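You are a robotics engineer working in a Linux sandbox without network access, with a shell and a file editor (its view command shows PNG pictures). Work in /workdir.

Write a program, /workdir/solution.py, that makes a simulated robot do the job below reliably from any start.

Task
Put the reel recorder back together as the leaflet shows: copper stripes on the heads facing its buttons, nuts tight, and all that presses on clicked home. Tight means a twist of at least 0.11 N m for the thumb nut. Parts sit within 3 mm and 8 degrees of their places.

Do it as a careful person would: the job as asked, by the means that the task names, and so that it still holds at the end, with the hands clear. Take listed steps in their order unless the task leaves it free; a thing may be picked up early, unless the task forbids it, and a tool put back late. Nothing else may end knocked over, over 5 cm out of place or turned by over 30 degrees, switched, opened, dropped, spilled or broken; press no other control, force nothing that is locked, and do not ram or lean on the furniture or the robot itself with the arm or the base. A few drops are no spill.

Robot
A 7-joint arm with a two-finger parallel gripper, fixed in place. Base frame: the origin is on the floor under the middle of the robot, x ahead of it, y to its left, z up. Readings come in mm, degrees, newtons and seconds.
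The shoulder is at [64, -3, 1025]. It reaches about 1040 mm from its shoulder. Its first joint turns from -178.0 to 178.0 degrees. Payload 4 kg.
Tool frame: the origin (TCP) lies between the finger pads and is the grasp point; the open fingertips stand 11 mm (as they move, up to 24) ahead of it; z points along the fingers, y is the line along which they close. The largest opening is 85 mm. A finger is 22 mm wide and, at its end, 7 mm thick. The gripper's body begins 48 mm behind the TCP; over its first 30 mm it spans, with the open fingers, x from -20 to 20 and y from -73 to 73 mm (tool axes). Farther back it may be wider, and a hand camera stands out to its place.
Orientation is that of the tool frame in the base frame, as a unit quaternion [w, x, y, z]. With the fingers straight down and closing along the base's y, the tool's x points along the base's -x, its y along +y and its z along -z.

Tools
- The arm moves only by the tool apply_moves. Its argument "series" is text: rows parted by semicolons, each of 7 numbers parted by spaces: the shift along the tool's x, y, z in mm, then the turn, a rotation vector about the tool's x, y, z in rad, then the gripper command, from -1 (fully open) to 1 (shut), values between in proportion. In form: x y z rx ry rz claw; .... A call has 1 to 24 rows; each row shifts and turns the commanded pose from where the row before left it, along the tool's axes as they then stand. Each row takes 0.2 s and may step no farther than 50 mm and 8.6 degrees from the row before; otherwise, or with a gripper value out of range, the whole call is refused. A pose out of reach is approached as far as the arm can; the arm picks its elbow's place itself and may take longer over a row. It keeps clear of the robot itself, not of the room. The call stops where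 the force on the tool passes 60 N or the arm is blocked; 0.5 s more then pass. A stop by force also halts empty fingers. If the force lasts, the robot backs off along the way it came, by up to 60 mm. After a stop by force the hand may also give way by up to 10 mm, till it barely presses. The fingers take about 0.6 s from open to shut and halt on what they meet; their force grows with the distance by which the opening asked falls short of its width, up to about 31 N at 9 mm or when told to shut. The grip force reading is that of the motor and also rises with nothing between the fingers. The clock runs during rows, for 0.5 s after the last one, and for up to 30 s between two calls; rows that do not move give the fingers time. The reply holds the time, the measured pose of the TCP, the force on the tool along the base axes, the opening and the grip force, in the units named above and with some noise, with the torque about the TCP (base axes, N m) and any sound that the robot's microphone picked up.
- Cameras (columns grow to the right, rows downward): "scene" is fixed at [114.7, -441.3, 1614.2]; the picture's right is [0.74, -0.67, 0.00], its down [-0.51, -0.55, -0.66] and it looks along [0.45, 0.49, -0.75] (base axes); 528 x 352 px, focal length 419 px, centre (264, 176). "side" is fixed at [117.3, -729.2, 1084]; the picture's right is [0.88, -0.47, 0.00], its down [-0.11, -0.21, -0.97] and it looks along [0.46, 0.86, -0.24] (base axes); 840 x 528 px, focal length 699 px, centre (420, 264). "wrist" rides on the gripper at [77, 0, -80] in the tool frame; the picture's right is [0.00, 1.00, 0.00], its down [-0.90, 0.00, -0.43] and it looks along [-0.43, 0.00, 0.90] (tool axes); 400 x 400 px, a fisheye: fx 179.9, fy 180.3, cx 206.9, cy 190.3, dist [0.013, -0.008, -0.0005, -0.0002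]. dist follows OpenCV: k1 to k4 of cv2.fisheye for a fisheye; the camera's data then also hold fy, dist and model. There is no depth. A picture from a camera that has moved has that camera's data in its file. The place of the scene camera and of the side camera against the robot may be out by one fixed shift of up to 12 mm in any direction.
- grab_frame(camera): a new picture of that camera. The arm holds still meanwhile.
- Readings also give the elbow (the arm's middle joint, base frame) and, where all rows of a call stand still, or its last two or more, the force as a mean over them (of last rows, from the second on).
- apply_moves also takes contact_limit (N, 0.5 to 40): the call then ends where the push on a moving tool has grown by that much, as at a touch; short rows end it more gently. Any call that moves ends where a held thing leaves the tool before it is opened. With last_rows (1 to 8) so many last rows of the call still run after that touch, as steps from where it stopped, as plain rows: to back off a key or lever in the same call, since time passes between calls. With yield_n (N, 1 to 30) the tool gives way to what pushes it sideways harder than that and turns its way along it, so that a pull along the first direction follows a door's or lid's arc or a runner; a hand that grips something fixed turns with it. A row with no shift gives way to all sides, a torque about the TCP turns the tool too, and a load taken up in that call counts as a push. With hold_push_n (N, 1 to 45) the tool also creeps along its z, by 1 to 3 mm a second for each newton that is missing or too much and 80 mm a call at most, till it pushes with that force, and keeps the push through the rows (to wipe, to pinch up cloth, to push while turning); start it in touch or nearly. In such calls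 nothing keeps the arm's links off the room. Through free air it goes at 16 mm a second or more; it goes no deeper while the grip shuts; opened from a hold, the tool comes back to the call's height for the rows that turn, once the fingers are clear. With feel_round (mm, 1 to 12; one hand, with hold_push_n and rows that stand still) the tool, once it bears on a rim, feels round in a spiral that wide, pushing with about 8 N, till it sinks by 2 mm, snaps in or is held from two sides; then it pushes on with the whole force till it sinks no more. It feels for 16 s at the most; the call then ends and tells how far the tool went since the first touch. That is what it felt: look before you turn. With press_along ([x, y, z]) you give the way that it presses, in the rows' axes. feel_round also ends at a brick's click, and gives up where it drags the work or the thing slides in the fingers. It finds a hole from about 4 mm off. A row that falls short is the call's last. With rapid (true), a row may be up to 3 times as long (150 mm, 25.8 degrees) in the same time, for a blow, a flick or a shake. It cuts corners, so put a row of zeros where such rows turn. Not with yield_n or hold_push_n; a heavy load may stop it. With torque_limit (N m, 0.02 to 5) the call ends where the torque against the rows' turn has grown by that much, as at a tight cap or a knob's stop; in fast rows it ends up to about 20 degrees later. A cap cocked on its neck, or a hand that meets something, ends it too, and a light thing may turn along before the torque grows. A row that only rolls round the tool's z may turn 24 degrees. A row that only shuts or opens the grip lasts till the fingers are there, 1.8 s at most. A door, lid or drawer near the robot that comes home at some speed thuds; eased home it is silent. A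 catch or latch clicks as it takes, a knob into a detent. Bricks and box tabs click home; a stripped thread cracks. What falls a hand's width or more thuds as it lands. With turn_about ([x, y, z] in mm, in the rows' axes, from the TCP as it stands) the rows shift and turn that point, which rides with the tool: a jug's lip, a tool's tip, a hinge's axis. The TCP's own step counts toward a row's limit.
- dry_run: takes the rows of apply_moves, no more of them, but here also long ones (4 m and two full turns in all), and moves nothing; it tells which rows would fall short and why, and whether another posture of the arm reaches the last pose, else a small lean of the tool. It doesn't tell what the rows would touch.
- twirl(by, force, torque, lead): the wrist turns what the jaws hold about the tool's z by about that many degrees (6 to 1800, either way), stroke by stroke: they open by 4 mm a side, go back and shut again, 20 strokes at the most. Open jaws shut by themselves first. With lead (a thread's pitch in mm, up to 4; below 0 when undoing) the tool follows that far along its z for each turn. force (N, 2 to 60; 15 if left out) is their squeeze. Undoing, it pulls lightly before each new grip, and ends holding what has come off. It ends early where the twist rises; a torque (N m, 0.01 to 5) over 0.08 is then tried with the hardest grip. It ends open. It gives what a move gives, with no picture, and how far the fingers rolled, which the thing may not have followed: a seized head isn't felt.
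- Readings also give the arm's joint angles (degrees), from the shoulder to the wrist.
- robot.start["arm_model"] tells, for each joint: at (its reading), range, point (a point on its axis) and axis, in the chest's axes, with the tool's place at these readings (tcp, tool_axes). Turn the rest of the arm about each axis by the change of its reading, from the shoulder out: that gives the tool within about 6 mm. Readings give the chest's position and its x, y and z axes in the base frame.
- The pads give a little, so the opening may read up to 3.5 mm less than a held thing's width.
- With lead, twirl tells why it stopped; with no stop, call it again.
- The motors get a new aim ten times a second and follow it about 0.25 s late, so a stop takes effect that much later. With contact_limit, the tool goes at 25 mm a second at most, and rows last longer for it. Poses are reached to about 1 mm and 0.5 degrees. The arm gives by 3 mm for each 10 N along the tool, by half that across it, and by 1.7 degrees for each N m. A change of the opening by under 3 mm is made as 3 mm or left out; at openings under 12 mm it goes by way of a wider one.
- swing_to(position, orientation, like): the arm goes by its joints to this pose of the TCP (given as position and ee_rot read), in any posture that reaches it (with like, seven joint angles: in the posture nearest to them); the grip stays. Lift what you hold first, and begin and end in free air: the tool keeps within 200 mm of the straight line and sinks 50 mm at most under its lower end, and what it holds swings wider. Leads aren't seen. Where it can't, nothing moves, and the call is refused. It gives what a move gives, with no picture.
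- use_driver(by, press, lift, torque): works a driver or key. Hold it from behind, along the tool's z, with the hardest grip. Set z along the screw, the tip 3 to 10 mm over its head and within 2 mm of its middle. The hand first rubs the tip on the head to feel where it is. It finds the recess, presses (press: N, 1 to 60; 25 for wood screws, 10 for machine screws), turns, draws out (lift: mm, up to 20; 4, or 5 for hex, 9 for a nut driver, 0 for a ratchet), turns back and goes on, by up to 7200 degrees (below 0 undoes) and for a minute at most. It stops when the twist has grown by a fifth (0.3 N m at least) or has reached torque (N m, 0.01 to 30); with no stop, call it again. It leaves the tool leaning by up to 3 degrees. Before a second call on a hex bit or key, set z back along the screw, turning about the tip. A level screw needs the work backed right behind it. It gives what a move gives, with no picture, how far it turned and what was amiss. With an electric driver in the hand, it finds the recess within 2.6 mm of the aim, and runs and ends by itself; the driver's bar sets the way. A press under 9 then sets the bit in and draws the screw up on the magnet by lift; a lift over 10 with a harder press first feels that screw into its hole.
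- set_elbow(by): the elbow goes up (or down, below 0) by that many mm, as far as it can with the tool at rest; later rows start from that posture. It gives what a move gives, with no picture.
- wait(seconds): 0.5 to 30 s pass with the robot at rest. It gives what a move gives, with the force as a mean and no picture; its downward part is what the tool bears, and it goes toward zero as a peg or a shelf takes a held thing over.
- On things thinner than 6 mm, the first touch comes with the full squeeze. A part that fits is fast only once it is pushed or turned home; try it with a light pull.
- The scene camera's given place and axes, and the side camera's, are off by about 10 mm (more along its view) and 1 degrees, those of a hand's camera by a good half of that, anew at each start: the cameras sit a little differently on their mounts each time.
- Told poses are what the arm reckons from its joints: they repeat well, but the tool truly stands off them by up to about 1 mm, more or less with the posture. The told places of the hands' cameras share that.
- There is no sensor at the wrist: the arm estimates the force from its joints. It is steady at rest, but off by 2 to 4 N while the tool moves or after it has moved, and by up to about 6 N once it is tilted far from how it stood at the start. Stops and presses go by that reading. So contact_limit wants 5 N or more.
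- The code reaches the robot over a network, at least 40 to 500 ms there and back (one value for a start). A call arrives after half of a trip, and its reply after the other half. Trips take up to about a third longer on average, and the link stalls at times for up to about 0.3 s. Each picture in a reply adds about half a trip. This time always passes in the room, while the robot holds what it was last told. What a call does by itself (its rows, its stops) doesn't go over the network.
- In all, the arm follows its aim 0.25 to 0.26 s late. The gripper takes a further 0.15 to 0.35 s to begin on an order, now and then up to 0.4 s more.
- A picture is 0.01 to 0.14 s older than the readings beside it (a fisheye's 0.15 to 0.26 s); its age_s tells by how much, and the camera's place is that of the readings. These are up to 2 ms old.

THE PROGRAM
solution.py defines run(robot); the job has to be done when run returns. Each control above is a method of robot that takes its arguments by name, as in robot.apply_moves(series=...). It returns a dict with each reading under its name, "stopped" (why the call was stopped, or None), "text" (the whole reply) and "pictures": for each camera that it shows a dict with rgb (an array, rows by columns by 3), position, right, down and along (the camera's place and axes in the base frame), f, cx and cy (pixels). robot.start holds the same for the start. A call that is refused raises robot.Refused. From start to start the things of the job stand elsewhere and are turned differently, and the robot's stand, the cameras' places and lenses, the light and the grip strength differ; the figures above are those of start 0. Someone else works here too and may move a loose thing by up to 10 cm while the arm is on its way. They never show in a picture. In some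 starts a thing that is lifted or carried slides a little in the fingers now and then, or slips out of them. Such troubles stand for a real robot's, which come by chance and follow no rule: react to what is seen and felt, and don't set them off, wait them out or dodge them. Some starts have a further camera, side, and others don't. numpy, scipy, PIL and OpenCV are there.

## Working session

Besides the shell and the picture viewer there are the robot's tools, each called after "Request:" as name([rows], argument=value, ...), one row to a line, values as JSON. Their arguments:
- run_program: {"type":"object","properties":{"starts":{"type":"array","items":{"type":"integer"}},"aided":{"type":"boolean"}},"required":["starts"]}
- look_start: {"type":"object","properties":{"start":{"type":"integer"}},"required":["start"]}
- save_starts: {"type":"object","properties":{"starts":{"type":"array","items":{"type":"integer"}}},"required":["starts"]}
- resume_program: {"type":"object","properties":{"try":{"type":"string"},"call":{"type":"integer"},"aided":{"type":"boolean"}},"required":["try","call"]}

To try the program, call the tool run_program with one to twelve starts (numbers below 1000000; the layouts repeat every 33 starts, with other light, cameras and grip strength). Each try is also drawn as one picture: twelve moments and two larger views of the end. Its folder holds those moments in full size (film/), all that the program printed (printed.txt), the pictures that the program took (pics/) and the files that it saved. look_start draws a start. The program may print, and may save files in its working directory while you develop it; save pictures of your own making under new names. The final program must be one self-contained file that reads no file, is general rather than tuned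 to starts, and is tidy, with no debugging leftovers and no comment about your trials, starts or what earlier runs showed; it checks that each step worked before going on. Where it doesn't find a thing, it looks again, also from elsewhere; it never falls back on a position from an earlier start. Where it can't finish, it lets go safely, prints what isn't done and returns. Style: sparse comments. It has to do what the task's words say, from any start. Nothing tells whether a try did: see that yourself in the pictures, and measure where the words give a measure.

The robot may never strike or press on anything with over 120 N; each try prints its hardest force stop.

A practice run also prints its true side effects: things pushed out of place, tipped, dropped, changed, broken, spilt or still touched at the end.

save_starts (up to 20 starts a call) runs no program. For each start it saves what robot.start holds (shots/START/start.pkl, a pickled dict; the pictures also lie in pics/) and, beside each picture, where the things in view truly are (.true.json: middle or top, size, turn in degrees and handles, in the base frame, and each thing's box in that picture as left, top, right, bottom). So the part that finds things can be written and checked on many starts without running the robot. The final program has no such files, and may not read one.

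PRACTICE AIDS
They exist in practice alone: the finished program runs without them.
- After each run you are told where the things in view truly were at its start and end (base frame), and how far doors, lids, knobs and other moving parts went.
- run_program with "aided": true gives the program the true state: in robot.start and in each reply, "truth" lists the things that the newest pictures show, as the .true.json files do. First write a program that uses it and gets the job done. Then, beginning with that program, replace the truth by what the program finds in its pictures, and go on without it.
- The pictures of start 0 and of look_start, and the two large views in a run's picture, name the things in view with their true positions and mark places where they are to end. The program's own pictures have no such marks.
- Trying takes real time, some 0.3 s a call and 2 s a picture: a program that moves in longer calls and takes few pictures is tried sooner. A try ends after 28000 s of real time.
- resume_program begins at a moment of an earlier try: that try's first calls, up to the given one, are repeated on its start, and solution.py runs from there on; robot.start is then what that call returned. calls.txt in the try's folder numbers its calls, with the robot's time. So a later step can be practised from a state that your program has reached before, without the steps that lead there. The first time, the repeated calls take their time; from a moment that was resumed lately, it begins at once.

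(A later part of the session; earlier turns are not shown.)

```bash
cd /workdir && cat src/h_job.py src/i_job.py
```

```text
# ---------------------------------------------------------------- the bench

OVERVIEWS = [[(400, 0, 0), (400, 150, 70), (400, -150, -70)], [(520, 0, 0), (430, 330, 50), (430, -330, -50)]]
SURVEY = [(u, -150) for u in (-420, -250, -85, 85, 250, 420)] + [(420, 90), (240, 90), (-240, 90), (-420, 90)]
WIDER_SURVEY = [(-480, -20), (-330, -40), (-380, 260), (-170, -120), (0, -130), (170, -120), (330, -40), (480, -20), (380, 260)]


class Bench:
    """What is known of the board, the deck and the parts, and the looking that keeps it true."""

    def __init__(self, arm):
        self.arm = arm
        self.loose, self.seated, self.stands = [], [], []
        self.terrain, self.surveyed = None, False

    def overview(self):
        """Finds board, deck and leaflet from high up."""
        arm, views = self.arm, []
        arm.rise(1130)
        arm.unwind(Pose(np.array([400.0, 0, 1130]), hand(0, 20)))
        for stations in OVERVIEWS:
            for x, y, heading in stations:
                arm.go(Pose(np.array([x, y, 1130.0]), hand(heading, 20)))
                views.append(arm.look())
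            board = self.terrain.board if self.terrain else spot_board(views, np.array([450, 0, 749.0]))
            deck, _, agree = fit_outline(views, spot_deck(views, board), DECK_EDGES, [6, 4, 2], free_height=not self.terrain)
            if agree > 100:
                self.chart(board, deck, views)
                return views
        raise Trouble('the deck is not in sight')

    def chart(self, board, deck, views=None):
        if self.terrain:
            moved = deck @ self.terrain.deck.inverse
            for part in self.seated:
                part.pose = moved @ part.pose
        leaflet = spot_leaflet(views, Terrain(board, deck)) if views else self.terrain.leaflet
        self.terrain = Terrain(board, deck, leaflet)
        self.pilot, self.planner = Pilot(self.arm, self.terrain), Planner(self.arm, self.terrain)
        self.update()

    def others(self, part=None):
        return [other for other in self.loose + self.seated + self.stands if other is not part]

    def covered(self, part):
        return any(other.cloud[:, 2].min() > part.pose.p[2] and
                   np.linalg.norm((other.cloud - part.pose.p)[:, :2], axis=1).min() < part.kind.radius + 2
                   for other in self.loose)

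    def update(self, without=None, unknown=False):
        """Puts the parts into the terrain; with unknown, anything may lie anywhere."""
        self.terrain.place([part.cloud for part in self.others(without)], 36 if unknown else 0)

    def deck_view(self, held=()):
        """A view for the deck's edges, with the parts that may hide them blanked."""
        view = self.arm.look()
        view.hide([part.cloud for part in self.others()] + list(held))
        return view

    def take_stock(self, wanted):
        self.surveyed = False
        self.calibrate()
        self.survey(wanted)
        self.surveyed = True

    def calibrate(self):
        """Learns how the wrist camera sits from views all round the deck."""
        arm, overview, views = self.arm, self.overview(), []
        board, deck = self.terrain.board, self.terrain.deck
        self.update(unknown=True)
        out = bearing(deck.p - arm.shoulder)
        for heading, pitch, roll in [(0, 25, 0), (0, -20, 0), (0, 0, 22), (75, 20, 0), (130, -15, 0),
                                     (-75, -15, 0), (-75, 20, 0), (0, 0, -22)]:
            R = hand(out + heading, pitch, roll)
            pose = Pose(deck.p - level(out) * 25 - R[:, 2] * 100, R)
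            pose = pose.shifted(arm.excess(pose, 15))
            if self.pilot.headroom(pose, None, 12) > 10:
                with suppress(Trouble):
                    self.pilot.travel(pose)
                    views.append(self.deck_view())
        if len(views) < 4:
            raise Trouble('too few views of the deck')
        deck, arm.camera_error, agree = fit_outline(views, deck, DECK_EDGES, [12, 8, 5, 3, 2, 2], np.zeros(10), True)
        if agree < 90 * len(views):
            raise Trouble('the views of the deck disagree')
        for view in overview:
            view.correct(arm.camera_error)
        board, _, _ = fit_outline(overview, flat(*board.p[:2], deck.p[2] - DECK_HEIGHT, board.yaw), BOARD_EDGES, [6, 3])
        self.chart(board, deck, overview + views)

    def tour(self, points, distance=185):
        views = []
        self.update(unknown=True)
        for point in points:
            with suppress(Trouble):
                views.append(self.pilot.look_at(point, UP + 0.15 * unit(self.arm.shoulder - point), distance))
        return views

    def survey(self, wanted):
        """Takes stock of all loose parts anew."""
        board = self.terrain.board
        views = self.tour([board @ (u, v, 30) for u, v in SURVEY])
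        board, _, _ = fit_outline(views, board, BOARD_EDGES, [4, 2])
        self.chart(board, self.terrain.deck)
        self.loose = []
        self.search(views, wanted)
        if self.missing(wanted):
            views += self.tour([board @ (u, v, 30) for u, v in WIDER_SURVEY], 160)
            views += self.tour([self.terrain.deck @ (u, 0, 40) for u in (-80, 80)], 140)
            self.search(views, wanted)
        if not self.stands:
            self.stands = [Part(STAND, flat(*part.pose.p[:2], board.p[2] + STAND.half[2], 0))
                           for part in self.loose if part.kind in HUBS and part.pose.p[2] > board.p[2] + PEDESTAL]
        self.update()

    def missing(self, wanted):
        left = list(wanted)
        for part in self.loose:
            with suppress(ValueError):
                left.remove(part.kind)
        return left

    def search(self, views, wanted):
        self.loose += find_parts(views, self.terrain, self.missing(wanted), self.others())
        self.update()

    def search_near(self, point, wanted):
        """Looks for missing parts round a point, then everywhere."""
        out, ground = bearing(point - self.arm.shoulder), self.terrain.ground_at(point)
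        points = [np.r_[point[:2], ground + 30] + level(out + a) * 65 for a in (180, 60, -60)]
        self.search(self.tour(points, 170), wanted)
        if self.missing(wanted):
            self.survey(wanted)

    def glimpse(self, view, part):
        half = part.kind.radius + 16
        return Glimpse(view, self.terrain, part.pose.p, half, max(0.7, half / 65), self.others(part))

    def refit(self, part, view):
        """Moves a part to where its close views show it; forgets it where this new one does not."""
        part.views = part.views[-5:] + (view,)
        glimpses = [self.glimpse(view, part) for view in part.views]
        fitted = fit_part(part.kind, glimpses, self.terrain, part.pose.p, 5)
        if fitted.match < LEAST_MATCH or match(part.kind, fitted.pose, glimpses[-1]) < -0.3:
            self.loose.remove(part)
            raise Lost('the %s is no longer where it lay' % part.kind.name, part.pose.p)
        part.pose, part.match, part.sure = part.kind.like(fitted.pose, part.pose), fitted.match, fitted.sure

    def inspect(self, part):
        """Looks closely at a part, from several sides unless it plainly stands on even ground."""
        asked, doubted = [UP + 0.6 * level(bearing(part.pose.p - self.arm.shoulder) + 60)], part.pose.tilt > 1
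        while len(asked) < 6:
            self.update()
            with suppress(NoView):
                self.refit(part, self.pilot.look_at(part.pose.p, asked[-1], 135 + part.kind.radius / 2, part.views))
                doubted |= part.pose.tilt > 1 or part.match < 1.2 or self.terrain.uneven(part.pose.p, part.kind.radius + 3)
                if part.sure and (len(asked) > 2 or not doubted):
                    break
            yaw = bearing(part.pose.R[:, 2 if 45 < part.pose.tilt < 135 else 0])
            sides = [UP + 0.9 * level(yaw + aside) for aside in (0, 180, 90, 270)]
            asked.append(max(sides, key=lambda side: min(angle(side, other) for other in asked)))
        self.update(part)

# ---------------------------------------------------------------- the job

# Parts that only slide onto a post, and how far the post reaches above their seat.
SLIDING = {GUIDE: 21, PINCH: 21, REEL_TABLE: 36, FULL_REEL: 26, EMPTY_REEL: 26}
# The twists asked for in turn; the lower one is for fingers that slip short of the higher.
NUT_TWISTS, NUT_PITCH = (0.19, 0.19, 0.19, 0.15, 0.15), 1.0
ATTEMPTS = 10


class Job:
    def __init__(self, robot):
        self.arm = Arm(robot)
        self.bench = Bench(self.arm)
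        self.todo = list(STEPS)
        self.carried = None

    @property
    def wanted(self):
        return [kind for kind, _ in self.todo]

    def seat(self):
        kind, (u, v, foot) = self.todo[0]
        return self.bench.terrain.deck @ flat(u, v, foot + kind.half[2], 0)

    def work(self):
        failures, lost_at = 0, None
        while self.todo:
            try:
                if self.carried:
                    self.set_aside()
                if not self.bench.surveyed or failures == ATTEMPTS // 2:
                    self.bench.take_stock(self.wanted)
                elif lost_at is not None:
                    self.bench.search_near(lost_at, self.wanted)
                lost_at = None
                self.fetch()
                self.fit()
                failures = 0
            except (Trouble, self.arm.robot.Refused) as trouble:
                failures += 1
                if failures == ATTEMPTS:
                    raise
                print('%s: %s; trying again' % (self.wanted[0].name, trouble))
                if isinstance(trouble, Lost):
                    lost_at = trouble.place

    def withdraw(self):
        """Sets down whatever is held, and takes the hand well clear."""
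        arm = self.arm
        if self.carried:
            with suppress(Trouble):
                self.set_aside()
        if self.carried:
            arm.ease(arm.pose.shifted(-UP * 400), 8)
            self.release(min(arm.opening + 8, 85))
        arm.rise(1080)

    # Taking and putting down.

    def fetch(self):
        """Takes the next part in a grip that suits its seat, moving it or its neighbours first where needed."""
        bench, kind, seat = self.bench, self.wanted[0], self.seat()
        if kind not in [part.kind for part in bench.loose]:
            bench.survey(self.wanted)
        choice = [part for part in bench.loose if part.kind is kind]
        if not choice:
            raise Trouble('it is nowhere in sight')
        part = min(choice, key=lambda part: np.linalg.norm(part.pose.p - seat.p))
        for moves in range(6):
            bench.inspect(part)
            ready = part.pose.tilt < 3 and (part.sure or moves > 1) and not bench.covered(part)
            grip = ready and bench.planner.to_seat(part, seat)
            if grip:
                return self.pick(part, grip)
            self.shift(part, [])
        raise Trouble('it will not stand')

    def shift(self, part, spared):
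        """Moves a part to a free place, or else the neighbour that is in its way."""
        bench = self.bench
        grip = not bench.covered(part) and bench.planner.to_clearing(part)
        if grip:
            self.pick(part, grip)
            return self.put_down(grip.goal)
        gaps = {other: np.linalg.norm(other.cloud - part.pose.p, axis=1).min()
                for other in bench.loose if other not in spared + [part]}
        if len(spared) > 1 or min(gaps.values(), default=np.inf) > 70:
            bench.planner.failed.clear()
            raise Trouble('there is no way to grip the %s' % part.kind.name)
        neighbour = min(gaps, key=gaps.get)
        bench.inspect(neighbour)
        self.shift(neighbour, spared + [part])

    def pick(self, part, grip):
        """Takes a part after a last look from just above it."""
        arm, bench, before = self.arm, self.bench, part.pose
        arm.asked = grip.opening
        bench.update()
        bench.pilot.travel(backed(grip.on(part), STANDOFF))
        bench.refit(part, arm.look())
        bench.update(part)
        if angle(before.R[:, 2], part.pose.R[:, 2]) > 12 or bench.terrain.tool_gap(grip.on(part), grip.opening, 1) < -1.5:
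            raise Trouble('the %s lies otherwise than it seemed' % part.kind.name)
        arm.go(backed(grip.on(part), STANDOFF - 12))
        self.clasp(part, grip, 14, 15)
        bench.loose.remove(part)

    def clasp(self, part, grip, lift, pull):
        """Closes on a part and lifts it; lets go and backs away if anything feels wrong."""
        arm, tool, part.views = self.arm, grip.on(part), ()
        if arm.ease(tool) or np.linalg.norm(arm.pose.p - tool.p) < 1.5:
            arm.grip(0)
            if -4.5 < arm.opening - grip.width < 2 and arm.ease(arm.pose.shifted(UP * lift), pull):
                self.carried = part, grip
                return
        self.bench.planner.failed.append(tool)
        self.release(grip.opening)
        raise Trouble('the grip on the %s failed' % part.kind.name)

    def check_hold(self):
        if self.arm.opening < 3:
            self.carried = None
            raise Lost('it slipped out of the fingers', self.arm.pose.p)

    def carry(self, goal):
        part, grip = self.carried
        self.bench.pilot.travel(goal, grip.held @ part.kind.surface(300)[0])
        self.check_hold()

    def release(self, opening):
        arm = self.arm
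        arm.grip(opening)
        self.carried = None
        arm.ease(backed(arm.pose, 12))
        arm.go(backed(arm.pose, 25))

    def put_down(self, goal):
        arm, (part, grip) = self.arm, self.carried
        self.carry(goal.shifted(UP * 32))
        arm.ease(goal, 8)
        part.pose = arm.pose @ grip.held
        if part.pose.tilt < 45:
            part.pose = Pose(part.pose.p, align(part.pose.R[:, 2], UP) @ part.pose.R)
        self.bench.loose.append(part)
        self.release(grip.width + slacks(grip.width)[0])
        self.bench.update()

    def set_aside(self):
        arm, planner, (part, grip) = self.arm, self.bench.planner, self.carried
        arm.grip(0)
        self.check_hold()
        self.bench.update()
        goal = planner.put_down(part.kind, grip.held, grip.width, grip.pitch, planner.clearings(arm.pose.p, part.kind.radius))
        if not goal:
            raise Trouble('there is no free place for the %s' % part.kind.name)
        self.put_down(goal)

    # Fitting.

    def fit(self):
        """Puts the carried part on its seat and makes sure that it is home."""
        arm, bench, (part, grip) = self.arm, self.bench, self.carried
        kind, arm.clicked = part.kind, False
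        goal = self.insert()
        tight = kind is NUT and self.tighten()
        self.release(grip.width + (10 if kind is NUT else 5))
        part.pose = goal @ grip.held
        if not arm.clicked or kind is NUT:
            proud = self.press_home(part, goal.yaw)
            if proud < -2.5:
                raise Lost('it fell off its seat', part.pose.p)
            if proud > 2.2 or not (tight if kind is NUT else arm.clicked or kind in SLIDING):
                self.take_back(part, grip, proud)
                raise Trouble('it did not go home')
        bench.seated.append(part)
        bench.planner.failed.clear()
        bench.update()
        self.todo.pop(0)

    def hover(self, goal):
        """Brings the carried part over its seat, and returns the goal as corrected by a look from there."""
        arm, bench, (part, grip) = self.arm, self.bench, self.carried
        self.carry(goal.shifted(UP * (14 - bench.terrain.gap(goal @ grip.held @ part.kind.cloud, 2))))
        local = bench.terrain.deck.inverse @ goal
        view = bench.deck_view([arm.pose @ grip.held @ (part.kind.cloud * 1.2)])
        return fit_outline([view], bench.terrain.deck, DECK_EDGES, [4, 2, 2], near=local.p[:2])[0] @ local

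    def insert(self):
        """Lowers the carried part onto its seat, feeling for it where needed; returns the tool's pose there."""
        arm, (part, grip) = self.arm, self.carried
        kind, goals = part.kind, [grip.goal]
        if kind.symmetry == 4:
            # A cap's socket is oblong, and hidden.
            goals += [goal for goal in self.bench.planner.seatings(kind, self.seat(), grip.held, grip.width)
                      if abs(goal.R[:, 0] @ grip.goal.R[:, 0]) < 0.5][:1]
        for reach, goal in product((3, 5), goals):
            goal = self.hover(goal)
            above = goal.shifted(UP * (arm.pose.p[2] - goal.p[2]))
            arm.go(above.shifted(-UP * 2))
            arm.ease(goal.shifted(-UP), 7)
            if self.enter(kind, goal, reach) or arm.opening < 3:
                return goal
            arm.ease(above, 40)
        raise Trouble('it does not go onto its seat')

    def enter(self, kind, goal, reach):
        """From the first touch on; tells whether the part is on far enough to be let go."""
        arm = self.arm
        if kind is NUT:
            if reach > 3 or arm.pose.p[2] - goal.p[2] > 7.5:
                arm.push_down(8, [STILL] * 3, feel_round=reach)
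            arm.push_down(6, [[0, 0, 0, 0, 0, np.radians(15)]] * 12)
            start = arm.pose
            arm.go(start.shifted(UP * 12), 2, contact_limit=11)
            return arm.pose.p[2] - start.p[2] < 3
        if kind not in SLIDING:
            arm.push_down(30, [STILL] * 3, feel_round=reach)
            return arm.clicked or arm.pose.p[2] - goal.p[2] < 4
        if arm.pose.p[2] - goal.p[2] > SLIDING[kind] / 2:
            arm.push_down(9, [STILL] * 3, feel_round=reach)
        return arm.pose.p[2] - goal.p[2] < SLIDING[kind] - 7

    def tighten(self):
        """Runs a nut down; tells whether the twist rose to that of a tight one."""
        arm = self.arm
        for twist in NUT_TWISTS:
            arm.note(arm.robot.twirl(by=1800, lead=NUT_PITCH, torque=twist))
            if 'torque asked' in (arm.stopped or ''):
                return True
        return False

    def unscrew(self):
        arm = self.arm
        for _ in range(4):
            arm.note(arm.robot.twirl(by=-1800, lead=-NUT_PITCH, torque=0.4))
            if arm.stopped:
                break
        arm.asked = 0

    def press_home(self, part, heading):
        """Bears on a part with the fingertips, and tells how far it then stands proud."""
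        arm, kind = self.arm, part.kind
        opening = min(0.6 * kind.size[0], 16) if kind in SLIDING else 0
        top = Pose(part.pose.p + UP * (kind.half[2] + tip_ahead(opening)), hand(heading))
        self.bench.pilot.travel(top.shifted(UP * (SLIDING.get(kind, 14) + 8)))
        arm.grip(opening)
        arm.ease(top.shifted(-UP * 7), 6)
        proud = arm.pose.p[2] - top.p[2]
        if kind is not NUT and proud > (1.5 if kind in SLIDING else -2.5):
            arm.push_down(15 if kind in SLIDING or proud > 9 else 45, [STILL] * 12)
            if not arm.clicked and kind not in SLIDING and proud < 9:
                arm.send([np.r_[0, 0, by, 0, 0, 0] for by in (1, 1, 1, 1, 0, 0, -4)])
            proud = max(arm.pose.p[2] - top.p[2], -2)
        arm.go(arm.pose.shifted(UP * 40), 10)
        return proud

    def take_back(self, part, grip, proud):
        arm = self.arm
        part.pose = part.pose.shifted(UP * max(proud, 0))
        grip.opening = grip.width + 5
        arm.asked = grip.opening
        arm.go(backed(grip.on(part), STANDOFF))
        if part.kind is NUT:
            arm.ease(grip.on(part))
            self.unscrew()
            part.pose = arm.pose @ grip.held
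        self.clasp(part, grip, SLIDING.get(part.kind, 22) + 10, 40)


def run(robot):
    job = Job(robot)
    try:
        job.work()
        print('The recorder is together.')
    except (Trouble, robot.Refused) as trouble:
        print('Stopped at the %s: %s. Not fitted: %s.' % (job.wanted[0].name, trouble, ', '.join(k.name for k in job.wanted)))
    job.withdraw()
```

```bash
cd /workdir && cat src/e_arm.py src/g_grasp.py
```

```text
# ---------------------------------------------------------------- the arm

STILL = np.zeros(6)


class Arm:
    def __init__(self, robot):
        self.robot, self.clicked = robot, False
        self.note(robot.start)
        self.asked = self.opening
        model = robot.start['arm_model']
        points, chest = np.array(model['point']), np.array(robot.start['chest position'])
        axes = np.array(robot.start['chest axes'])
        self.shoulder = chest + np.r_[points[0, :2], points[1, 2]] @ axes
        self.upper, self.fore = np.linalg.norm(points[3] - points[1]), np.linalg.norm(points[5] - points[3])
        self.wrist = np.linalg.norm(points[5] - model['tcp'])
        self.mount = self.pose.inverse @ told_pose(robot.start['pictures']['wrist'])
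        self.camera_error = np.zeros(10)

    def note(self, reply):
        w, x, y, z = reply['ee_rot']
        self.pose = Pose(np.array(reply['position'], float), Rotation.from_quat([x, y, z, w]).as_matrix())
        self.opening, self.joints = reply['gripper_width'], reply['joint angles']
        self.force, self.stopped = np.array(reply.get('mean force', reply['ft_force']), float), reply['stopped']
        for sound in re.findall('snap|pop', str(reply.get('heard', ''))):
            self.clicked = sound == 'snap'
        return reply

    def azimuth(self, pose):
        return bearing(pose.p - pose.R[:, 2] * self.wrist - self.shoulder)

    def excess(self, pose, margin=0.0):
        """The level shift that would bring a pose within the wrist's reach."""
        to_wrist = pose.p - pose.R[:, 2] * self.wrist - self.shoulder
        radius = np.hypot(*to_wrist[:2])
        nearest, farthest = [np.sqrt(max(d * d - to_wrist[2] ** 2, 150.0 ** 2))
                             for d in (256 + margin, self.upper + self.fore - 12 - margin)]
        return unit(to_wrist * [1, 1, 0]) * (np.clip(radius, nearest, farthest) - radius)

    def reaches(self, pose, margin=0.0, winding=160):
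        if self.excess(pose, margin).any():
            return False
        to_wrist = pose.p - pose.R[:, 2] * self.wrist - self.shoulder
        span, out = np.linalg.norm(to_wrist), unit(to_wrist)
        droop = np.arccos(min((span ** 2 + self.fore ** 2 - self.upper ** 2) / (2 * span * self.fore), 1))
        forearm = out * np.cos(droop) - unit(UP - out * out[2]) * np.sin(droop)
        return angle(forearm, pose.R[:, 2]) < 110 and abs(self.roll(pose)) < winding

    def roll(self, pose):
        """Roughly the last joint's angle at a pose."""
        return wrap(bearing(align(pose.R[:, 2], -UP) @ pose.R[:, 0]) - self.azimuth(pose))

    def between(self, a, b, step=45.0):
        """Poses from a to b, turning the wrist the way that its stop allows."""
        lean_a, lean_b = [Rotation.from_matrix(align(-UP, pose.R[:, 2])).as_rotvec() for pose in (a, b)]
        from_yaw, to_yaw = bearing(spin(-lean_a) @ a.R[:, 0]), bearing(spin(-lean_b) @ b.R[:, 0])
        twist = wrap(to_yaw - from_yaw)
        if abs(twist) > 12:
            wound = self.joints[6] + wrap(self.roll(a) - self.joints[6])
            twist -= 360 * np.round((wound + twist - wrap(self.azimuth(b) - self.azimuth(a))) / 360)
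        turned = np.degrees(np.linalg.norm(lean_b - lean_a)) + abs(twist)
        count = int(np.ceil(max(np.linalg.norm(b.p - a.p) / step, turned / 8, 1)))
        return [Pose(a.p + (b.p - a.p) * t, spin(lean_a + (lean_b - lean_a) * t) @ hand(from_yaw + twist * t))
                for t in np.linspace(0, 1, count + 1)[1:]]

    def series(self, rows):
        claw = float(np.clip(1 - self.asked / 42.5, -1, 1))
        return '; '.join(' '.join('%.5f' % v for v in (*row, claw)) for row in rows)

    def send(self, rows, **options):
        for i in range(0, len(rows), 24):
            self.note(self.robot.apply_moves(series=self.series(rows[i:i + 24]), **options))
            if self.stopped:
                break

    def rows(self, poses):
        steps = [a.inverse @ b for a, b in zip([self.pose] + poses, poses)]
        return [np.r_[step.p, Rotation.from_matrix(step.R).as_rotvec()] for step in steps]

    def follow(self, poses, **options):
        way = []
        for last, pose, row in zip([self.pose] + poses, poses, self.rows(poses)):
            too_long = np.linalg.norm(row[:3]) > 49.5 or np.linalg.norm(row[3:]) > 0.149
            way += self.between(last, pose) if too_long else [pose]
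        self.send(self.rows(way) + [STILL], **options)

    def manages(self, poses):
        """Whether the arm is in a plain posture from which no joint runs out along these poses."""
        if abs(self.joints[4]) > 100 or abs(self.joints[2]) > 75:
            return False
        stride = len(poses) // 24 + 1
        return 'would fall short' not in self.robot.dry_run(series=self.series(self.rows(poses[::-stride][::-1])))

    def go(self, pose, step=45.0, **options):
        self.follow(self.between(self.pose, pose, step), **options)

    def ease(self, pose, limit=10):
        """Goes slowly, and tells whether it got there without a touch."""
        self.go(pose, 5, contact_limit=limit)
        return not self.stopped

    def rise(self, height):
        pose = self.pose.shifted(UP * max(0, height - self.pose.p[2]))
        self.go(pose.shifted(self.excess(pose)))

    def grip(self, opening):
        self.asked = opening
        self.send([STILL])

    def push_down(self, force, rows, **options):
        self.send(rows, hold_push_n=force, press_along=(-self.pose.R[2]).tolist(), **options)

    def at(self, pose):
        return np.linalg.norm(self.pose.p - pose.p) < 4 and (self.pose.R * pose.R).sum() > 2.997

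    def look(self):
        picture = self.robot.grab_frame(camera='wrist')['pictures']['wrist']
        view = View(picture, self.mount, self.opening, self.camera_error)
        self.pose = view.tool
        return view

    def lift_elbow(self):
        if abs(self.joints[2]) > 22:
            with suppress(self.robot.Refused):
                self.note(self.robot.set_elbow(by=300))

    def unwind(self, pose):
        """Takes the plain elbow-up posture."""
        x, y, z, w = Rotation.from_matrix(pose.R).as_quat()
        try:
            self.note(self.robot.swing_to(position=pose.p.tolist(), orientation=[w, x, y, z],
                                          like=[self.azimuth(pose), 10, 0, 90, 0, 70, self.roll(pose)]))
        except self.robot.Refused:
            self.go(pose)


@lru_cache(None)
def attitudes():
    """Tool orientations all round, leaning by up to 45 degrees."""
    leans = [np.eye(3)] + [spin(level(a) * np.radians(by)) for by in (12, 24, 35, 45) for a in range(0, 360, 30)]
    return np.array([lean @ hand(heading) for lean in leans for heading in range(0, 360, 20)])


class Pilot:
    """Moves the arm over the terrain."""

    def __init__(self, arm, terrain):
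        self.arm, self.terrain = arm, terrain

    def headroom(self, pose, load, margin):
        gap = self.terrain.tool_gap(pose, self.arm.asked, margin)
        return gap if load is None else min(gap, self.terrain.gap(pose @ load, margin))

    def route(self, goal, load):
        """Poses that lead to the goal, rising over whatever is in the way."""
        arm, start = self.arm, self.arm.pose
        for height in np.arange(min(start.p[2], goal.p[2]), self.terrain.board.p[2] + 420, 15):
            ends = [pose.shifted(UP * max(0, height - pose.p[2])) for pose in (start, goal)]
            way = [pose.shifted(arm.excess(pose)) for pose in ends[:1] + arm.between(*ends, 45 if load is None else 30)]
            mids = [Pose((a.p + b.p) / 2, b.R) for a, b in zip(way, way[1:])]
            away = [min(np.linalg.norm(pose.p - end.p) + 2 * angle(pose.R[:, 0], end.R[:, 0]) for end in (start, goal))
                    for pose in way + mids]
            if all(far < 15 or self.headroom(pose, load, 12 if far > 60 else 5) > min(14, far / 4)
                   for pose, far in zip(way + mids, away)):
                rise = arm.between(start, way[0], 30) + [way[0]] if height > start.p[2] + 2 else []
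                fall = [way[-1]] + arm.between(way[-1], goal, 30) if np.linalg.norm(way[-1].p - goal.p) > 1 else []
                return rise + way[1:] + fall
        raise Trouble('there is no clear way')

    def travel(self, goal, load=None):
        """Goes to a pose in free air, by way of a fresh posture where the present one will not do."""
        arm, start = self.arm, self.arm.pose
        poses = self.route(goal, load)
        if len(poses) < 4 or arm.manages(poses):
            self.fly(poses)
        if not arm.at(goal):
            self.fly(self.route(self.lofty(start), load))
            if self.headroom(arm.pose, load, 12) > 80:
                arm.unwind(self.lofty(goal))
            self.fly(self.route(goal, load))
        if not arm.at(goal):
            self.fly(self.route(self.lofty(goal), load))
            raise Trouble('the arm fell short')

    def fly(self, poses):
        self.arm.follow(poses)
        if self.arm.stopped:
            raise Trouble(self.arm.stopped)
        self.arm.lift_elbow()

    def lofty(self, pose):
        """An upright pose high over this one."""
        high = Pose(np.r_[pose.p[:2], self.terrain.board.p[2] + 280], align(pose.R[:, 2], -UP) @ pose.R)
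        return high.shifted(self.arm.excess(high, 40))

    def vantages(self, point, toward, distance, views):
        """Tool poses that show a point from about that direction and distance, and not as these views do."""
        arm, R = self.arm, attitudes()
        lean = np.degrees(np.arccos(-R[:, 2, 2].clip(-1, 1)))
        swing = np.degrees(np.arccos((R[:, :, 0] @ arm.pose.R[:, 0]).clip(-1, 1)))
        rolls = abs(wrap(bearing(R[:, :, 0].T) - bearing(point - arm.shoulder)))
        options = []
        for sight, extra in product(([-0.4, 0, 0.92], [-0.05, 0, 1]), (0, 25, 55, 100)):
            back = -R @ unit(sight)
            cost = np.degrees(np.arccos((back @ unit(toward)).clip(-1, 1))) + 0.3 * lean + 0.08 * swing + 0.35 * extra
            for view in views:
                cost += 2 * np.maximum(25 - np.degrees(np.arccos((back @ unit(view.camera.p - point)).clip(-1, 1))), 0)
            eyes = point + back * (distance + extra)
            options += zip(cost + 8 * (sight[0] > -0.2) + 0.4 * np.maximum(rolls - 90, 0), eyes, R)
        for _, eye, attitude in sorted(options, key=lambda option: option[0]):
            pose = Pose(eye - attitude @ arm.mount.p, attitude)
            if arm.reaches(pose, 6) and self.headroom(pose, None, 12) > 10 and self.terrain.in_sight(eye, point):
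                yield pose

    def look_at(self, point, toward, distance, views=()):
        for _, pose in zip(range(4), self.vantages(point, toward, distance, views)):
            with suppress(Trouble):
                self.travel(pose)
                return self.arm.look()
        raise NoView('the camera cannot get there')


# ---------------------------------------------------------------- planning grips

HUBS = {FULL_REEL: 58.0, EMPTY_REEL: 45.0}
STANDOFF = 42.0


@dataclass
class Grip:
    """held is the part in the tool's frame; goal and pitch are the tool's where the part is put."""
    held: Pose
    width: float
    opening: float
    goal: Pose
    pitch: float

    def on(self, part):
        return part.pose @ self.held.inverse


def backed(tool, distance):
    return tool.shifted(-tool.R[:, 2] * distance)


def grip_widths(kind):
    """The headings, in the part's frame, from which the fingers can close on it, and its width there."""
    if kind in HUBS:
        return [(heading + extra, HUBS[kind]) for heading in (90, -90) for extra in (0, 15, -15)]
    if kind.round:
        return [(heading, kind.size[0]) for heading in range(0, 360, 15)]
    return [(0, kind.size[1]), (90, kind.size[0]), (180, kind.size[1]), (270, kind.size[0])]


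def slacks(width):
    """How much wider than a part the fingers may come at it, the best first."""
    return (8,) if width == HUBS[FULL_REEL] else (85 - width,) if width > 70 else (14, 7)


def holding(heading, pitch, width, aside, beyond):
    """A part in the tool's frame, with the fingertips that far beyond its middle."""
    return Pose(np.array([aside, 0, tip_ahead(width) - beyond]), hand(heading, pitch).T)


def contact(kind, held, width):
    """How many millimetres of the part's height lie between the pads."""
    axis = held @ (np.linspace(0.5 - kind.half[2], kind.half[2] - 0.5, 24)[:, None] * UP)
    return ((abs(axis[:, 0]) < 10.5) & (axis[:, 2] < tip_ahead(width))).mean() * (kind.size[2] - 1)


@lru_cache(None)
def relays(kind, heading, width, pitch):
    """Ways to hold a part at this pitch and set it down, standing if that can be: cost, aside, beyond, pitch of the hand."""
    settles, ends, ways = 0.45 * np.degrees(np.arctan2(kind.half[1], kind.half[2])), [], []
    for put in range(-40, 55, 10):
        left = abs(wrap(pitch - put))
        if left <= settles:
            ends.append((0.025 * abs(put) + 0.06 * left, put))
        elif abs(left - 90) <= (0 if kind.round else 20):
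            ends.append((0.025 * abs(put) + 9 + 0.1 * abs(left - 90), put))
    corners = np.array([[-11, 0, tip_ahead(width)], [11, 0, tip_ahead(width)]])
    for (end, put), aside, beyond in product(sorted(ends)[:2], (0, 3, -3, 6, -6, 8, -8), np.arange(-3.5, 10, 1.5)):
        held, upward = holding(heading, pitch, width, aside, beyond), hand(0, put)[2]
        length = contact(kind, held, width)
        drop = ((held @ kind.surface(100)[0]) @ upward).min() - (corners @ upward).min() + 1
        if length > 3.2 and drop < 5:
            ways.append((end + 0.5 * max(drop, 0) + 18 / min(length, 9) + 0.12 * abs(aside), aside, beyond, put))
    return ways


class Planner:
    """Finds grips and places for a part that is left out of the terrain."""

    def __init__(self, arm, terrain):
        self.arm, self.terrain = arm, terrain
        self.failed = []

    def strain(self, tool):
        return 0.01 * abs(self.arm.roll(tool)) + 0.04 * max(abs(self.arm.roll(tool)) - 95, 0)

    def room(self, tool, width, extras, margin=2, winding=160):
        """The first of these extra openings with which the hand can come to a pose and close, else None."""
        gap = self.terrain.tool_gap
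        if any(np.linalg.norm(tool.p - bad.p) < 4 and (tool.R * bad.R).sum() > 2.85 for bad in self.failed):
            return None
        if gap(tool, width, 1) > 0.7 and all(self.arm.reaches(backed(tool, back), 0, winding) for back in (0, STANDOFF)):
            for extra in extras:
                if all(gap(backed(tool, back), width + extra, margin) > 0.7 for back in (0, 8, 20)):
                    return width + extra
        return None

    def to_seat(self, part, seat):
        """A grip from above that takes a standing part straight to its seat."""
        kind, options = part.kind, []
        pitches = (0, 7, -7, 14, -14, 21, -21) if kind in HUBS else (0,)
        for (heading, width), pitch, short in product(grip_widths(kind), pitches, (1.3, 3.7, 6, 9)):
            held = holding(heading, pitch, width, 0, min(kind.half[2], 9) - short - 11 * np.sin(np.radians(abs(pitch))))
            tool = part.pose @ held.inverse
            if width < 70 and contact(kind, held, width) > 4 and self.arm.reaches(tool):
                cost = 0.5 * short + 0.2 * abs(pitch) + self.strain(tool) + 3 * (kind in HUBS and heading % 90 > 0)
                options.append((cost, held, width, tool, pitch))
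        best = (np.inf, None)
        for cost, held, width, tool, pitch in sorted(options, key=lambda option: option[0]):
            if cost > best[0]:
                break
            opening = self.room(tool, width, slacks(width))
            goals = self.seatings(kind, seat, held, width) if opening else []
            if goals:
                cost += (opening < width + 8) + self.strain(goals[0])
                best = min(best, (cost, Grip(held, width, opening, goals[0], pitch)), key=lambda option: option[0])
        return best[1]

    def seatings(self, kind, seat, held, width):
        """The tool's poses with the part at its seat, the easiest first."""
        def fits(yaw):
            return self.room(seat @ flat(0, 0, 0, yaw) @ held.inverse, width, (8 if kind is NUT else 4,), 1)

        yaws = np.arange(0, 360, 360 / (kind.symmetry or 24))
        if kind is NUT and not all(self.terrain.tool_gap(seat @ flat(0, 0, 0, yaw) @ held.inverse, width + 8, 1) > 0.7 for yaw in yaws):
            return []
        yaws = [yaw for yaw in yaws if fits(yaw) and (kind.symmetry != 4 or fits(yaw + 90) or fits(yaw - 90))]
        if kind in HUBS and not yaws:
            yaws = [yaw for yaw in range(0, 360, 30) if fits(yaw)]
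        goals = [seat @ flat(0, 0, 0, yaw) @ held.inverse for yaw in yaws]
        return sorted(goals, key=(lambda goal: abs(self.arm.roll(goal) - 90)) if kind is NUT else self.strain)

    def clearings(self, near, radius):
        """Free places on the mat within easy reach, the best first."""
        terrain = self.terrain
        away = cv2.distanceTransform((terrain.heights == 0).astype(np.uint8), cv2.DIST_L2, 3)
        deck = cv2.distanceTransform((terrain.heights < 40).astype(np.uint8), cv2.DIST_L2, 3)
        points = plan_grid(terrain.board, MAT_HALF, 8).reshape(-1, 3)
        cells, _ = terrain.cells(points)
        out = np.linalg.norm((points - self.arm.shoulder)[:, :2], axis=1)
        worth = (np.minimum(away[cells] - radius, 55) + 0.3 * np.minimum(deck[cells], 130)
                 - 0.25 * np.maximum(abs(out - 480) - 70, 0) - 0.04 * np.linalg.norm(points - near, axis=1))
        worth[(away[cells] < radius + 12) | (out > 690) | (out < 280)] = -np.inf
        places = []
        while len(places) < 5 and worth.max() > -np.inf:
            places.append(points[worth.argmax()])
            worth[np.linalg.norm(points - places[-1], axis=1) < 50] = -np.inf
        return places

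    def put_down(self, kind, held, width, pitch, places):
        """A tool pose of that pitch which sets the part on one of these places."""
        for place in places:
            goals = []
            for heading in range(0, 360, 30):
                R = hand(heading, pitch)
                lowest = min(((held @ kind.cloud) @ R[2]).min(), (gripper_points(round(width))[0] @ R[2]).min() - 0.8)
                goals.append(Pose(place - R @ held.p * [1, 1, 0] + UP * (0.4 - lowest), R))
            lying = abs((goals[0] @ held).R[2, 2]) < 0.5
            for goal in sorted(goals, key=lambda goal: self.strain(goal) + 5 * lying * abs(
                    (goal @ held).R[:, 2] @ unit((place - self.arm.shoulder) * [1, 1, 0]))):
                if self.room(goal, width, slacks(width)[:1]):
                    return goal
        return None

    def to_clearing(self, part):
        """A grip that moves a part to a free place, standing it up as far as one turn of the hand can."""
        kind, options = part.kind, []
        for (heading, width), pitch in product(grip_widths(kind), range(-180, 180, 10)):
            tool = Pose(part.pose.p, part.pose.R @ hand(heading, pitch))
            lean, askew = angle(tool.R[:, 2], -UP), abs(tool.R[2, 1])
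            if lean < 52 and askew < 0.45 and self.arm.reaches(tool, -25, 181):
                base = 0.025 * lean + 4 * askew + self.strain(tool) + 2 * (width > 70 or kind in HUBS and heading % 90 > 0)
                options += [(base + cost, heading, pitch, width, *way)
                            for cost, *way in relays(kind, 0 if kind.round else heading, width, pitch)]
        places, best = self.clearings(part.pose.p, kind.radius), (np.inf, None)
        for cost, heading, pitch, width, aside, beyond, put in sorted(options):
            if cost > best[0] or not places:
                break
            held = holding(heading, pitch, width, aside, beyond)
            opening = self.room(part.pose @ held.inverse, width, slacks(width), winding=181)
            cost += 1.5 * (opening == width + 7)
            goal = self.put_down(kind, held, width, put, places) if opening and cost < best[0] else None
            if goal:
                best = (cost, Grip(held, width, opening, goal, put))
        return best[1]
```

```bash
cd /workdir && cat src_dev/x5.py; cat dev2.py; cat rep.py; cat src_dev/state.py
```

```text
def stand(job,part,rounds):
    b=job.bench
    for i in range(rounds+1):
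        b.inspect(part)
        if i==rounds or (part.pose.tilt<3 and part.sure and part.pose.p[0]>285 and not b.terrain.uneven(part.pose.p,part.kind.radius)): return tr(job,'stood',i,_d(part))
        job.shift(part,[])
def guard(job,f,*a):
    try: f(*a)
    except (Trouble,job.arm.robot.Refused) as e:
        tr(job,'!! guard',e)
        with suppress(Trouble):
            if job.carried: job.set_aside()
            if isinstance(e,Lost): job.bench.search_near(e.place,job.wanted)
def drop(job,part,rng):
    b,arm=job.bench,job.arm
    b.inspect(part)
    # hold it at a slant, and let go with the hand slanted the other way
    for pitch in (rng.choice([-30,-20,40,50]),0):
        found=None
        for heading,width in sorted(grip_widths(part.kind),key=lambda h:rng.random()):
            held=holding(heading,pitch,width,0,min(part.kind.half[2],9)-2-11*np.sin(np.radians(abs(pitch))))
            op=b.planner.room(part.pose@held.inverse,width,slacks(width))
            if op and width<70: found=Grip(held,width,op,None,pitch); break
        if found: break
    if not found or part.pose.tilt>3 or b.covered(part): return
    place=(b.planner.clearings(part.pose.p,part.kind.radius+15)+b.planner.clearings(part.pose.p,part.kind.radius)+[part.pose.p])[0]
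    job.pick(part,found)
    goal=Pose(place+UP*rng.uniform(50,110),hand(bearing(place-arm.shoulder)+rng.uniform(-50,50),50 if pitch<=0 else -40))
    goal=goal.shifted(arm.excess(goal,10))
    job.carry(goal); arm.grip(found.width+14); job.carried=None; arm.robot.wait(seconds=1.5)
    tr(job,'dropped',part.kind.name,goal.p.round(0))
    old=list(b.loose); b.search_near(goal.p,job.wanted)
    new=[p for p in b.loose if p.kind is part.kind]
    if new: stand(job,min(new,key=lambda p:np.linalg.norm(p.pose.p-goal.p)),4)
def run(robot):
    robot=Logged(robot); job=Job(robot); b=job.bench
    try:
        b.take_stock(job.wanted); dump(job,'stock')
        rng=np.random.default_rng(int(abs(b.terrain.deck.p[:2]).sum()))
        for part in list(b.loose):
            if part in b.loose and part.kind.radius<20 and (part.pose.tilt>1 or (part.pose.p[0]<290 and abs(part.pose.p[1])<70) or b.terrain.ground_at(part.pose.p)<b.terrain.board.p[2]-1 or b.terrain.uneven(part.pose.p,part.kind.radius)):
                tr(job,'== stand',part.kind.name); guard(job,stand,job,part,3)
        kinds=[ERASE_HEAD,PLAY_HEAD,COVER,COVER,NUT,NUT,KEEPER,RED_CAP,GREEN_CAP,KNOB,PINCH,GUIDE]
        for i in rng.permutation(len(kinds))[:5]:
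            c=[p for p in b.loose if p.kind is kinds[i]]
            tr(job,'== drop',kinds[i].name)
            if c: guard(job,drop,job,c[rng.integers(len(c))],rng)
        job.withdraw()
    finally: robot.save()
from dev import *
import dev
BYNAME={k.name:k for k in [k for k,_ in STEPS]+[STAND]}
class Try:
    """a run folder; n = call number as in trace.txt"""
    def __init__(s,d,n0=0):
        s.d=d=d if d.startswith('runs') else 'runs/'+d; s.log=pickle.load(open(d+'/log.pkl','rb'))['log']; s.n0=n0
        w=85; s.shots={}
        for n,(name,k,r) in enumerate(s.log):
            w=r.get('gripper_width',w)
            if name=='grab_frame': s.shots[n+n0]=w
        fs=sorted(int(os.path.basename(f).split('_')[0]) for f in glob.glob(d+'/pics/*_wrist.png'))
        s.file=dict(zip(sorted(s.shots)[::-1],fs[::-1]))
        s.states={int(os.path.basename(f).split('_')[1]):f for f in glob.glob(d+'/state_*.pkl')}
    def state(s,n): return pickle.load(open(s.states[max([k for k in s.states if k<=n] or [min(s.states)])],'rb'))
    def job(s,n):
        st=s.state(n); job=Job.__new__(Job); a=job.arm=Arm.__new__(Arm); a.clicked=False
        a.shoulder,a.upper,a.fore,a.wrist=st['geo']; a.mount=Pose(*st['mount']); a.camera_error=st['error']; a.asked=st['asked']
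        a.note([r for _,_,r in s.log[:n-s.n0+1] if 'position' in r][-1])
        b=job.bench=Bench(a); L=lambda ps:[Part(BYNAME[n],Pose(*p)) for n,p in ps]
        b.loose,b.seated,b.stands=L(st['loose']),L(st['seated']),L(st['stands']); b.terrain=Terrain(Pose(*st['board']),Pose(*st['deck']),Pose(*st['leaflet'])); b.chart(b.terrain.board,b.terrain.deck)
        job.todo=STEPS[len(STEPS)-st['todo']:]; c=st['carried']
        job.carried=c and (Part(BYNAME[c[0]],a.pose@Pose(*c[1])),Grip(Pose(*c[1]),c[2],c[3],Pose(*c[4]),c[5]))
        return job
    def view(s,n):
        st=s.state(n); return View(getpic(s.d,s.file[n]),Pose(*st['mount']),s.shots[n],st['error'])
    def truth(s,n,name=''):
        for _,_,r in s.log[n-s.n0::-1]:
            if r.get('truth'): return [t for t in r['truth'] if name in t['name']]
    def sheet(s,ns,out='v/s.png',cols=4,size=400):
        ims=[]
        for n in ns:
            im=cv2.resize(u8(s.view(n).rgb),(size,size)); cv2.putText(im,str(n),(2,14),0,.5,(255,255,0)); ims.append(im)
        save(ims,out,cols)
def save(ims,out='v/s.png',cols=4):
    ims=ims+[np.zeros_like(ims[0])]*(-len(ims)%cols)
    Image.fromarray(np.vstack([np.hstack(ims[i:i+cols]) for i in range(0,len(ims),cols)])).save(out)
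"""summary of the runs with this prefix: true end errors and troubles"""
from dev2 import *
import re
TN={'full reel':'full tape reel','empty reel':'empty tape reel','knob':'control knob','red cap':'red button cap','green cap':'green button cap'}
for d in sorted(glob.glob('runs/%s_start*'%sys.argv[1]),key=lambda d:int(d.split('start')[1])):
    T=open(d+'/trace.txt').read(); P=open(d+'/printed.txt').read()
    touch=[float(x) for x in re.findall(r'proud (-?[\d.]+)',T)]
    print(d[5:],'DONE' if 'is together' in P else 'FAIL','calls',T.splitlines()[-1].split()[0],'moves',T.count('put down'),'noentry',T.count('entered False'),'back',T.count('taken back'),'proud %.1f..%.1f'%(min(touch+[9]),max(touch+[-9])),'trouble',P.count('trying again'),'slips',P.count('slipped'),
      'minmatch',min(re.findall(r'picked.* m ([\d.]+)',T)+['9']),re.findall(r"missing (\[.+?\])",T)[:2] or '',re.findall('real \d+',P))

BYNAME={k.name:k for k in [k for k,_ in STEPS]+[STAND]}
def P2(p): return (p.p,p.R)
def dump(job,tag):
    b=job.bench; T=b.terrain; L=lambda ps:[(p.kind.name,P2(p.pose)) for p in ps]
    st=dict(error=job.arm.camera_error,mount=P2(job.arm.mount),board=P2(T.board),deck=P2(T.deck),leaflet=P2(T.leaflet),loose=L(b.loose),seated=L(b.seated),stands=L(b.stands),todo=len(job.todo),asked=job.arm.asked,
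      carried=job.carried and (job.carried[0].kind.name,P2(job.carried[1].held),job.carried[1].width,job.carried[1].opening,P2(job.carried[1].goal),job.carried[1].pitch),geo=(job.arm.shoulder,job.arm.upper,job.arm.fore,job.arm.wrist))
    _pk.dump(st,open('state_%03d_%s.pkl'%(job.arm.robot.n,tag),'wb')); return st
def restore(robot,f):
    st=_pk.load(open(f,'rb')); job=Job.__new__(Job); a=job.arm=Arm.__new__(Arm); a.robot=robot; a.clicked=False
    a.shoulder,a.upper,a.fore,a.wrist=st['geo']; a.mount=Pose(*st['mount']); a.camera_error=st['error']; a.asked=st['asked']
    if 'position' in robot.start: a.note(robot.start)
    else: a.note(robot.wait(seconds=.5))
    b=job.bench=Bench(a); L=lambda ps:[Part(BYNAME[n],Pose(*p)) for n,p in ps]
    b.loose,b.seated,b.stands=L(st['loose']),L(st['seated']),L(st['stands']); b.terrain=Terrain(Pose(*st['board']),Pose(*st['deck']),Pose(*st['leaflet'])); b.chart(b.terrain.board,b.terrain.deck); b.surveyed=True
    job.todo=STEPS[len(STEPS)-st['todo']:]; c=st['carried']
    job.carried=c and (Part(BYNAME[c[0]],a.pose@Pose(*c[1])),Grip(Pose(*c[1]),c[2],c[3],Pose(*c[4]),c[5] if len(c)>5 else 0))
    return job

# tracing: goes to trace.txt, not to the printed output
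_T=open('trace.txt','w')
def tr(job,*a): print(job.arm.robot.n,*a,file=_T,flush=True)
def _wrap(cls,name,after,before=None):
    f=getattr(cls,name)
    def g(self,*a,**k):
        if before: before(self,*a)
        try: r=f(self,*a,**k)
        except Trouble as e:
            tr(self,'!!',name,type(e).__name__,e); raise
        if after: after(self,r,*a)
        return r
    setattr(cls,name,g)
def _d(p): return '%s p%s tilt %.0f yaw %.0f m %.2f'%(p.kind.name,p.pose.p.round(1),p.pose.tilt,p.pose.yaw,p.match)+' ?'*(not p.sure)
def _bf(j): dump(j,'fetch_'+j.wanted[0].name.replace(' ','_')); tr(j,'== fetch',j.wanted[0].name,'real %.0f'%(_tm.time()-j.arm.robot.t0))
_wrap(Job,'fetch',None,_bf)
_wrap(Job,'fit',None,lambda j:dump(j,'fit'))
_wrap(Job,'pick',lambda j,r,p,g:tr(j,'picked',_d(p),'w',j.arm.opening,'held',g.held.p.round(1),'pitch',g.pitch))
_wrap(Job,'put_down',lambda j,r,g:tr(j,'put down at',g.p.round(0)))
_wrap(Job,'hover',lambda j,r,g:tr(j,'hover shift',(r.p-g.p)[:2].round(1),'w',j.arm.opening))
_wrap(Job,'enter',lambda j,r,k,g,reach:tr(j,'  entered',r,'h %.1f'%(j.arm.pose.p[2]-g.p[2]),(j.arm.pose.p-g.p)[:2].round(1),'click',j.arm.clicked,'F',j.arm.force.round(0)),
   lambda j,k,g,reach:tr(j,'  touch h %.1f'%(j.arm.pose.p[2]-g.p[2]),'click',j.arm.clicked))
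_wrap(Job,'tighten',lambda j,r:tr(j,'  tighten',r,j.arm.stopped))
_wrap(Job,'press_home',lambda j,r,p,h:tr(j,'  proud %.1f'%r,'click',j.arm.clicked))
_wrap(Job,'take_back',lambda j,r,*a:tr(j,'  taken back'))
_wrap(Job,'set_aside',None)
_wrap(Bench,'refit',lambda b,r,p,v:tr(b,'  refit',len(p.views),_d(p)))
_wrap(Bench,'search',lambda b,r,v,w:tr(b,'search',len(v),'views; missing',[k.name for k in b.missing(w)],'min match %.2f'%min([p.match for p in b.loose]+[9])))
_wrap(Bench,'calibrate',lambda b,r:tr(b,'calibrated',b.arm.camera_error.round(1),b.terrain.deck.p.round(1),round(b.terrain.deck.yaw,2)))
_unw=Arm.unwind
def _unw2(a,pose):
    j=[int(x) for x in a.joints]; _unw(a,pose); tr(type('J',(),{'arm':a}),'  unwind',j,[int(x) for x in a.joints])
Arm.unwind=_unw2
_look=Arm.look
def _look2(a):
    v=_look(a); v.n=a.robot.n; return v
Arm.look=_look2
_R=open('refits.pkl','wb')
def _rec(b,p,v):
    T=b.terrain
    _pk.dump(dict(kind=p.kind.name,ns=[q.n for q in p.views[-5:]]+[v.n],prior=P2(p.pose),others=[(o.kind.name,P2(o.pose)) for o in b.others(p)],board=P2(T.board),deck=P2(T.deck),leaflet=P2(T.leaflet),error=b.arm.camera_error,mount=P2(b.arm.mount)),_R); _R.flush()
_wrap(Bench,'refit',None,_rec)
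_final=run
```

```bash
cd /workdir && sed -n '100,128p' runs/022_start11/trace.txt | cut -c1-200; echo; sed -n '1,400p' runs/022_start13/trace.txt | grep -n -B8 "323 !! pick" | cut -c1-200
```

```text
383   refit 3 red cap p[ 417.2 -344.4  755.8] tilt 180 yaw -50 m 2.04
387   refit 4 red cap p[ 417.1 -344.2  755.8] tilt 180 yaw -51 m 1.95
391 picked red cap p[ 417.1 -344.2  755.8] tilt 180 yaw -51 m 1.95 w 22.8 held [ 0.   0.  21.8] pitch 50
398 put down at [ 340. -309.  776.]
402   refit 1 red cap p[ 350.1 -303.3  760.3] tilt 90 yaw 167 m 2.06 ?
405   refit 2 red cap p[ 350.  -303.   760.3] tilt 90 yaw 165 m 2.08
409   refit 3 red cap p[ 350.2 -303.   760.3] tilt 90 yaw 163 m 2.05
412   refit 4 red cap p[ 350.2 -303.   760.3] tilt 90 yaw 163 m 1.92
416 picked red cap p[ 350.2 -303.   760.3] tilt 90 yaw 163 m 1.92 w 23.2 held [ 0.   0.  23.3] pitch 40
424 put down at [ 355. -285.  776.]
428   refit 1 red cap p[ 354.1 -299.1  755.8] tilt 0 yaw 89 m 2.15
428 stood 2 red cap p[ 354.1 -299.1  755.8] tilt 0 yaw 89 m 2.15
428 == drop erase head
431   unwind [-92, 51, -100, 90, -129, -97, 175] [52, 6, -5, 103, 0, 70, 42]
433   refit 1 erase head p[249.1 300.6 758.8] tilt 0 yaw -154 m 1.38
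436   refit 2 erase head p[248.4 301.5 758.8] tilt 0 yaw -155 m 1.46
440 picked erase head p[248.4 301.5 758.8] tilt 0 yaw -155 m 1.46 w 18.0 held [ 0.   0.  21.3] pitch -20
443   unwind [53, 7, -5, 102, 1, 70, 145] [52, 39, 24, 54, -15, 88, 43]
446 dropped erase head [491. 388. 831.]
449   unwind [50, 39, 20, 53, -13, 88, 42] [42, 25, 6, 76, -2, 77, 64]
455 search 3 views; missing [] min match 1.02
458   refit 1 erase head p[493.7 400.7 757.8] tilt 90 yaw -2 m 1.60 ?
463   refit 2 erase head p[493.4 401.1 758.8] tilt 90 yaw 0 m 1.77
466   refit 3 erase head p[493.4 400.5 758.8] tilt 90 yaw 0 m 1.75
470   refit 4 erase head p[493.6 400.2 758.8] tilt 90 yaw 0 m 1.75
474 picked erase head p[493.6 400.2 758.8] tilt 90 yaw 0 m 1.75 w 18.0 held [ 0.   0.  23.5] pitch -40
482 put down at [504. 380. 777.]
486   refit 1 erase head p[490.7 387.7 758.8] tilt 0 yaw -31 m 1.63
486 stood 1 erase head p[490.7 387.7 758.8] tilt 0 yaw -31 m 1.63

71-296   refit 5 red cap p[ 443.6 -393.   760.5] tilt 90 yaw -140 m 2.10
72-300 picked red cap p[ 443.6 -393.   760.5] tilt 90 yaw -140 m 2.10 w 23.2 held [ 0.   0.  21.8] pitch -30
73-306 put down at [ 440. -390.  777.]
74-309   refit 1 red cap p[ 434.4 -381.8  756. ] tilt 0 yaw -149 m 2.13
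75-309 stood 1 red cap p[ 434.4 -381.8  756. ] tilt 0 yaw -149 m 2.13
76-309 == drop thumb nut
77-313   refit 1 thumb nut p[ 396.3 -294.6  755. ] tilt 0 yaw -40 m 2.11
78-317   refit 2 thumb nut p[ 396.1 -294.5  755. ] tilt 0 yaw -40 m 2.20
79:323 !! pick Trouble the grip on the thumb nut failed
```

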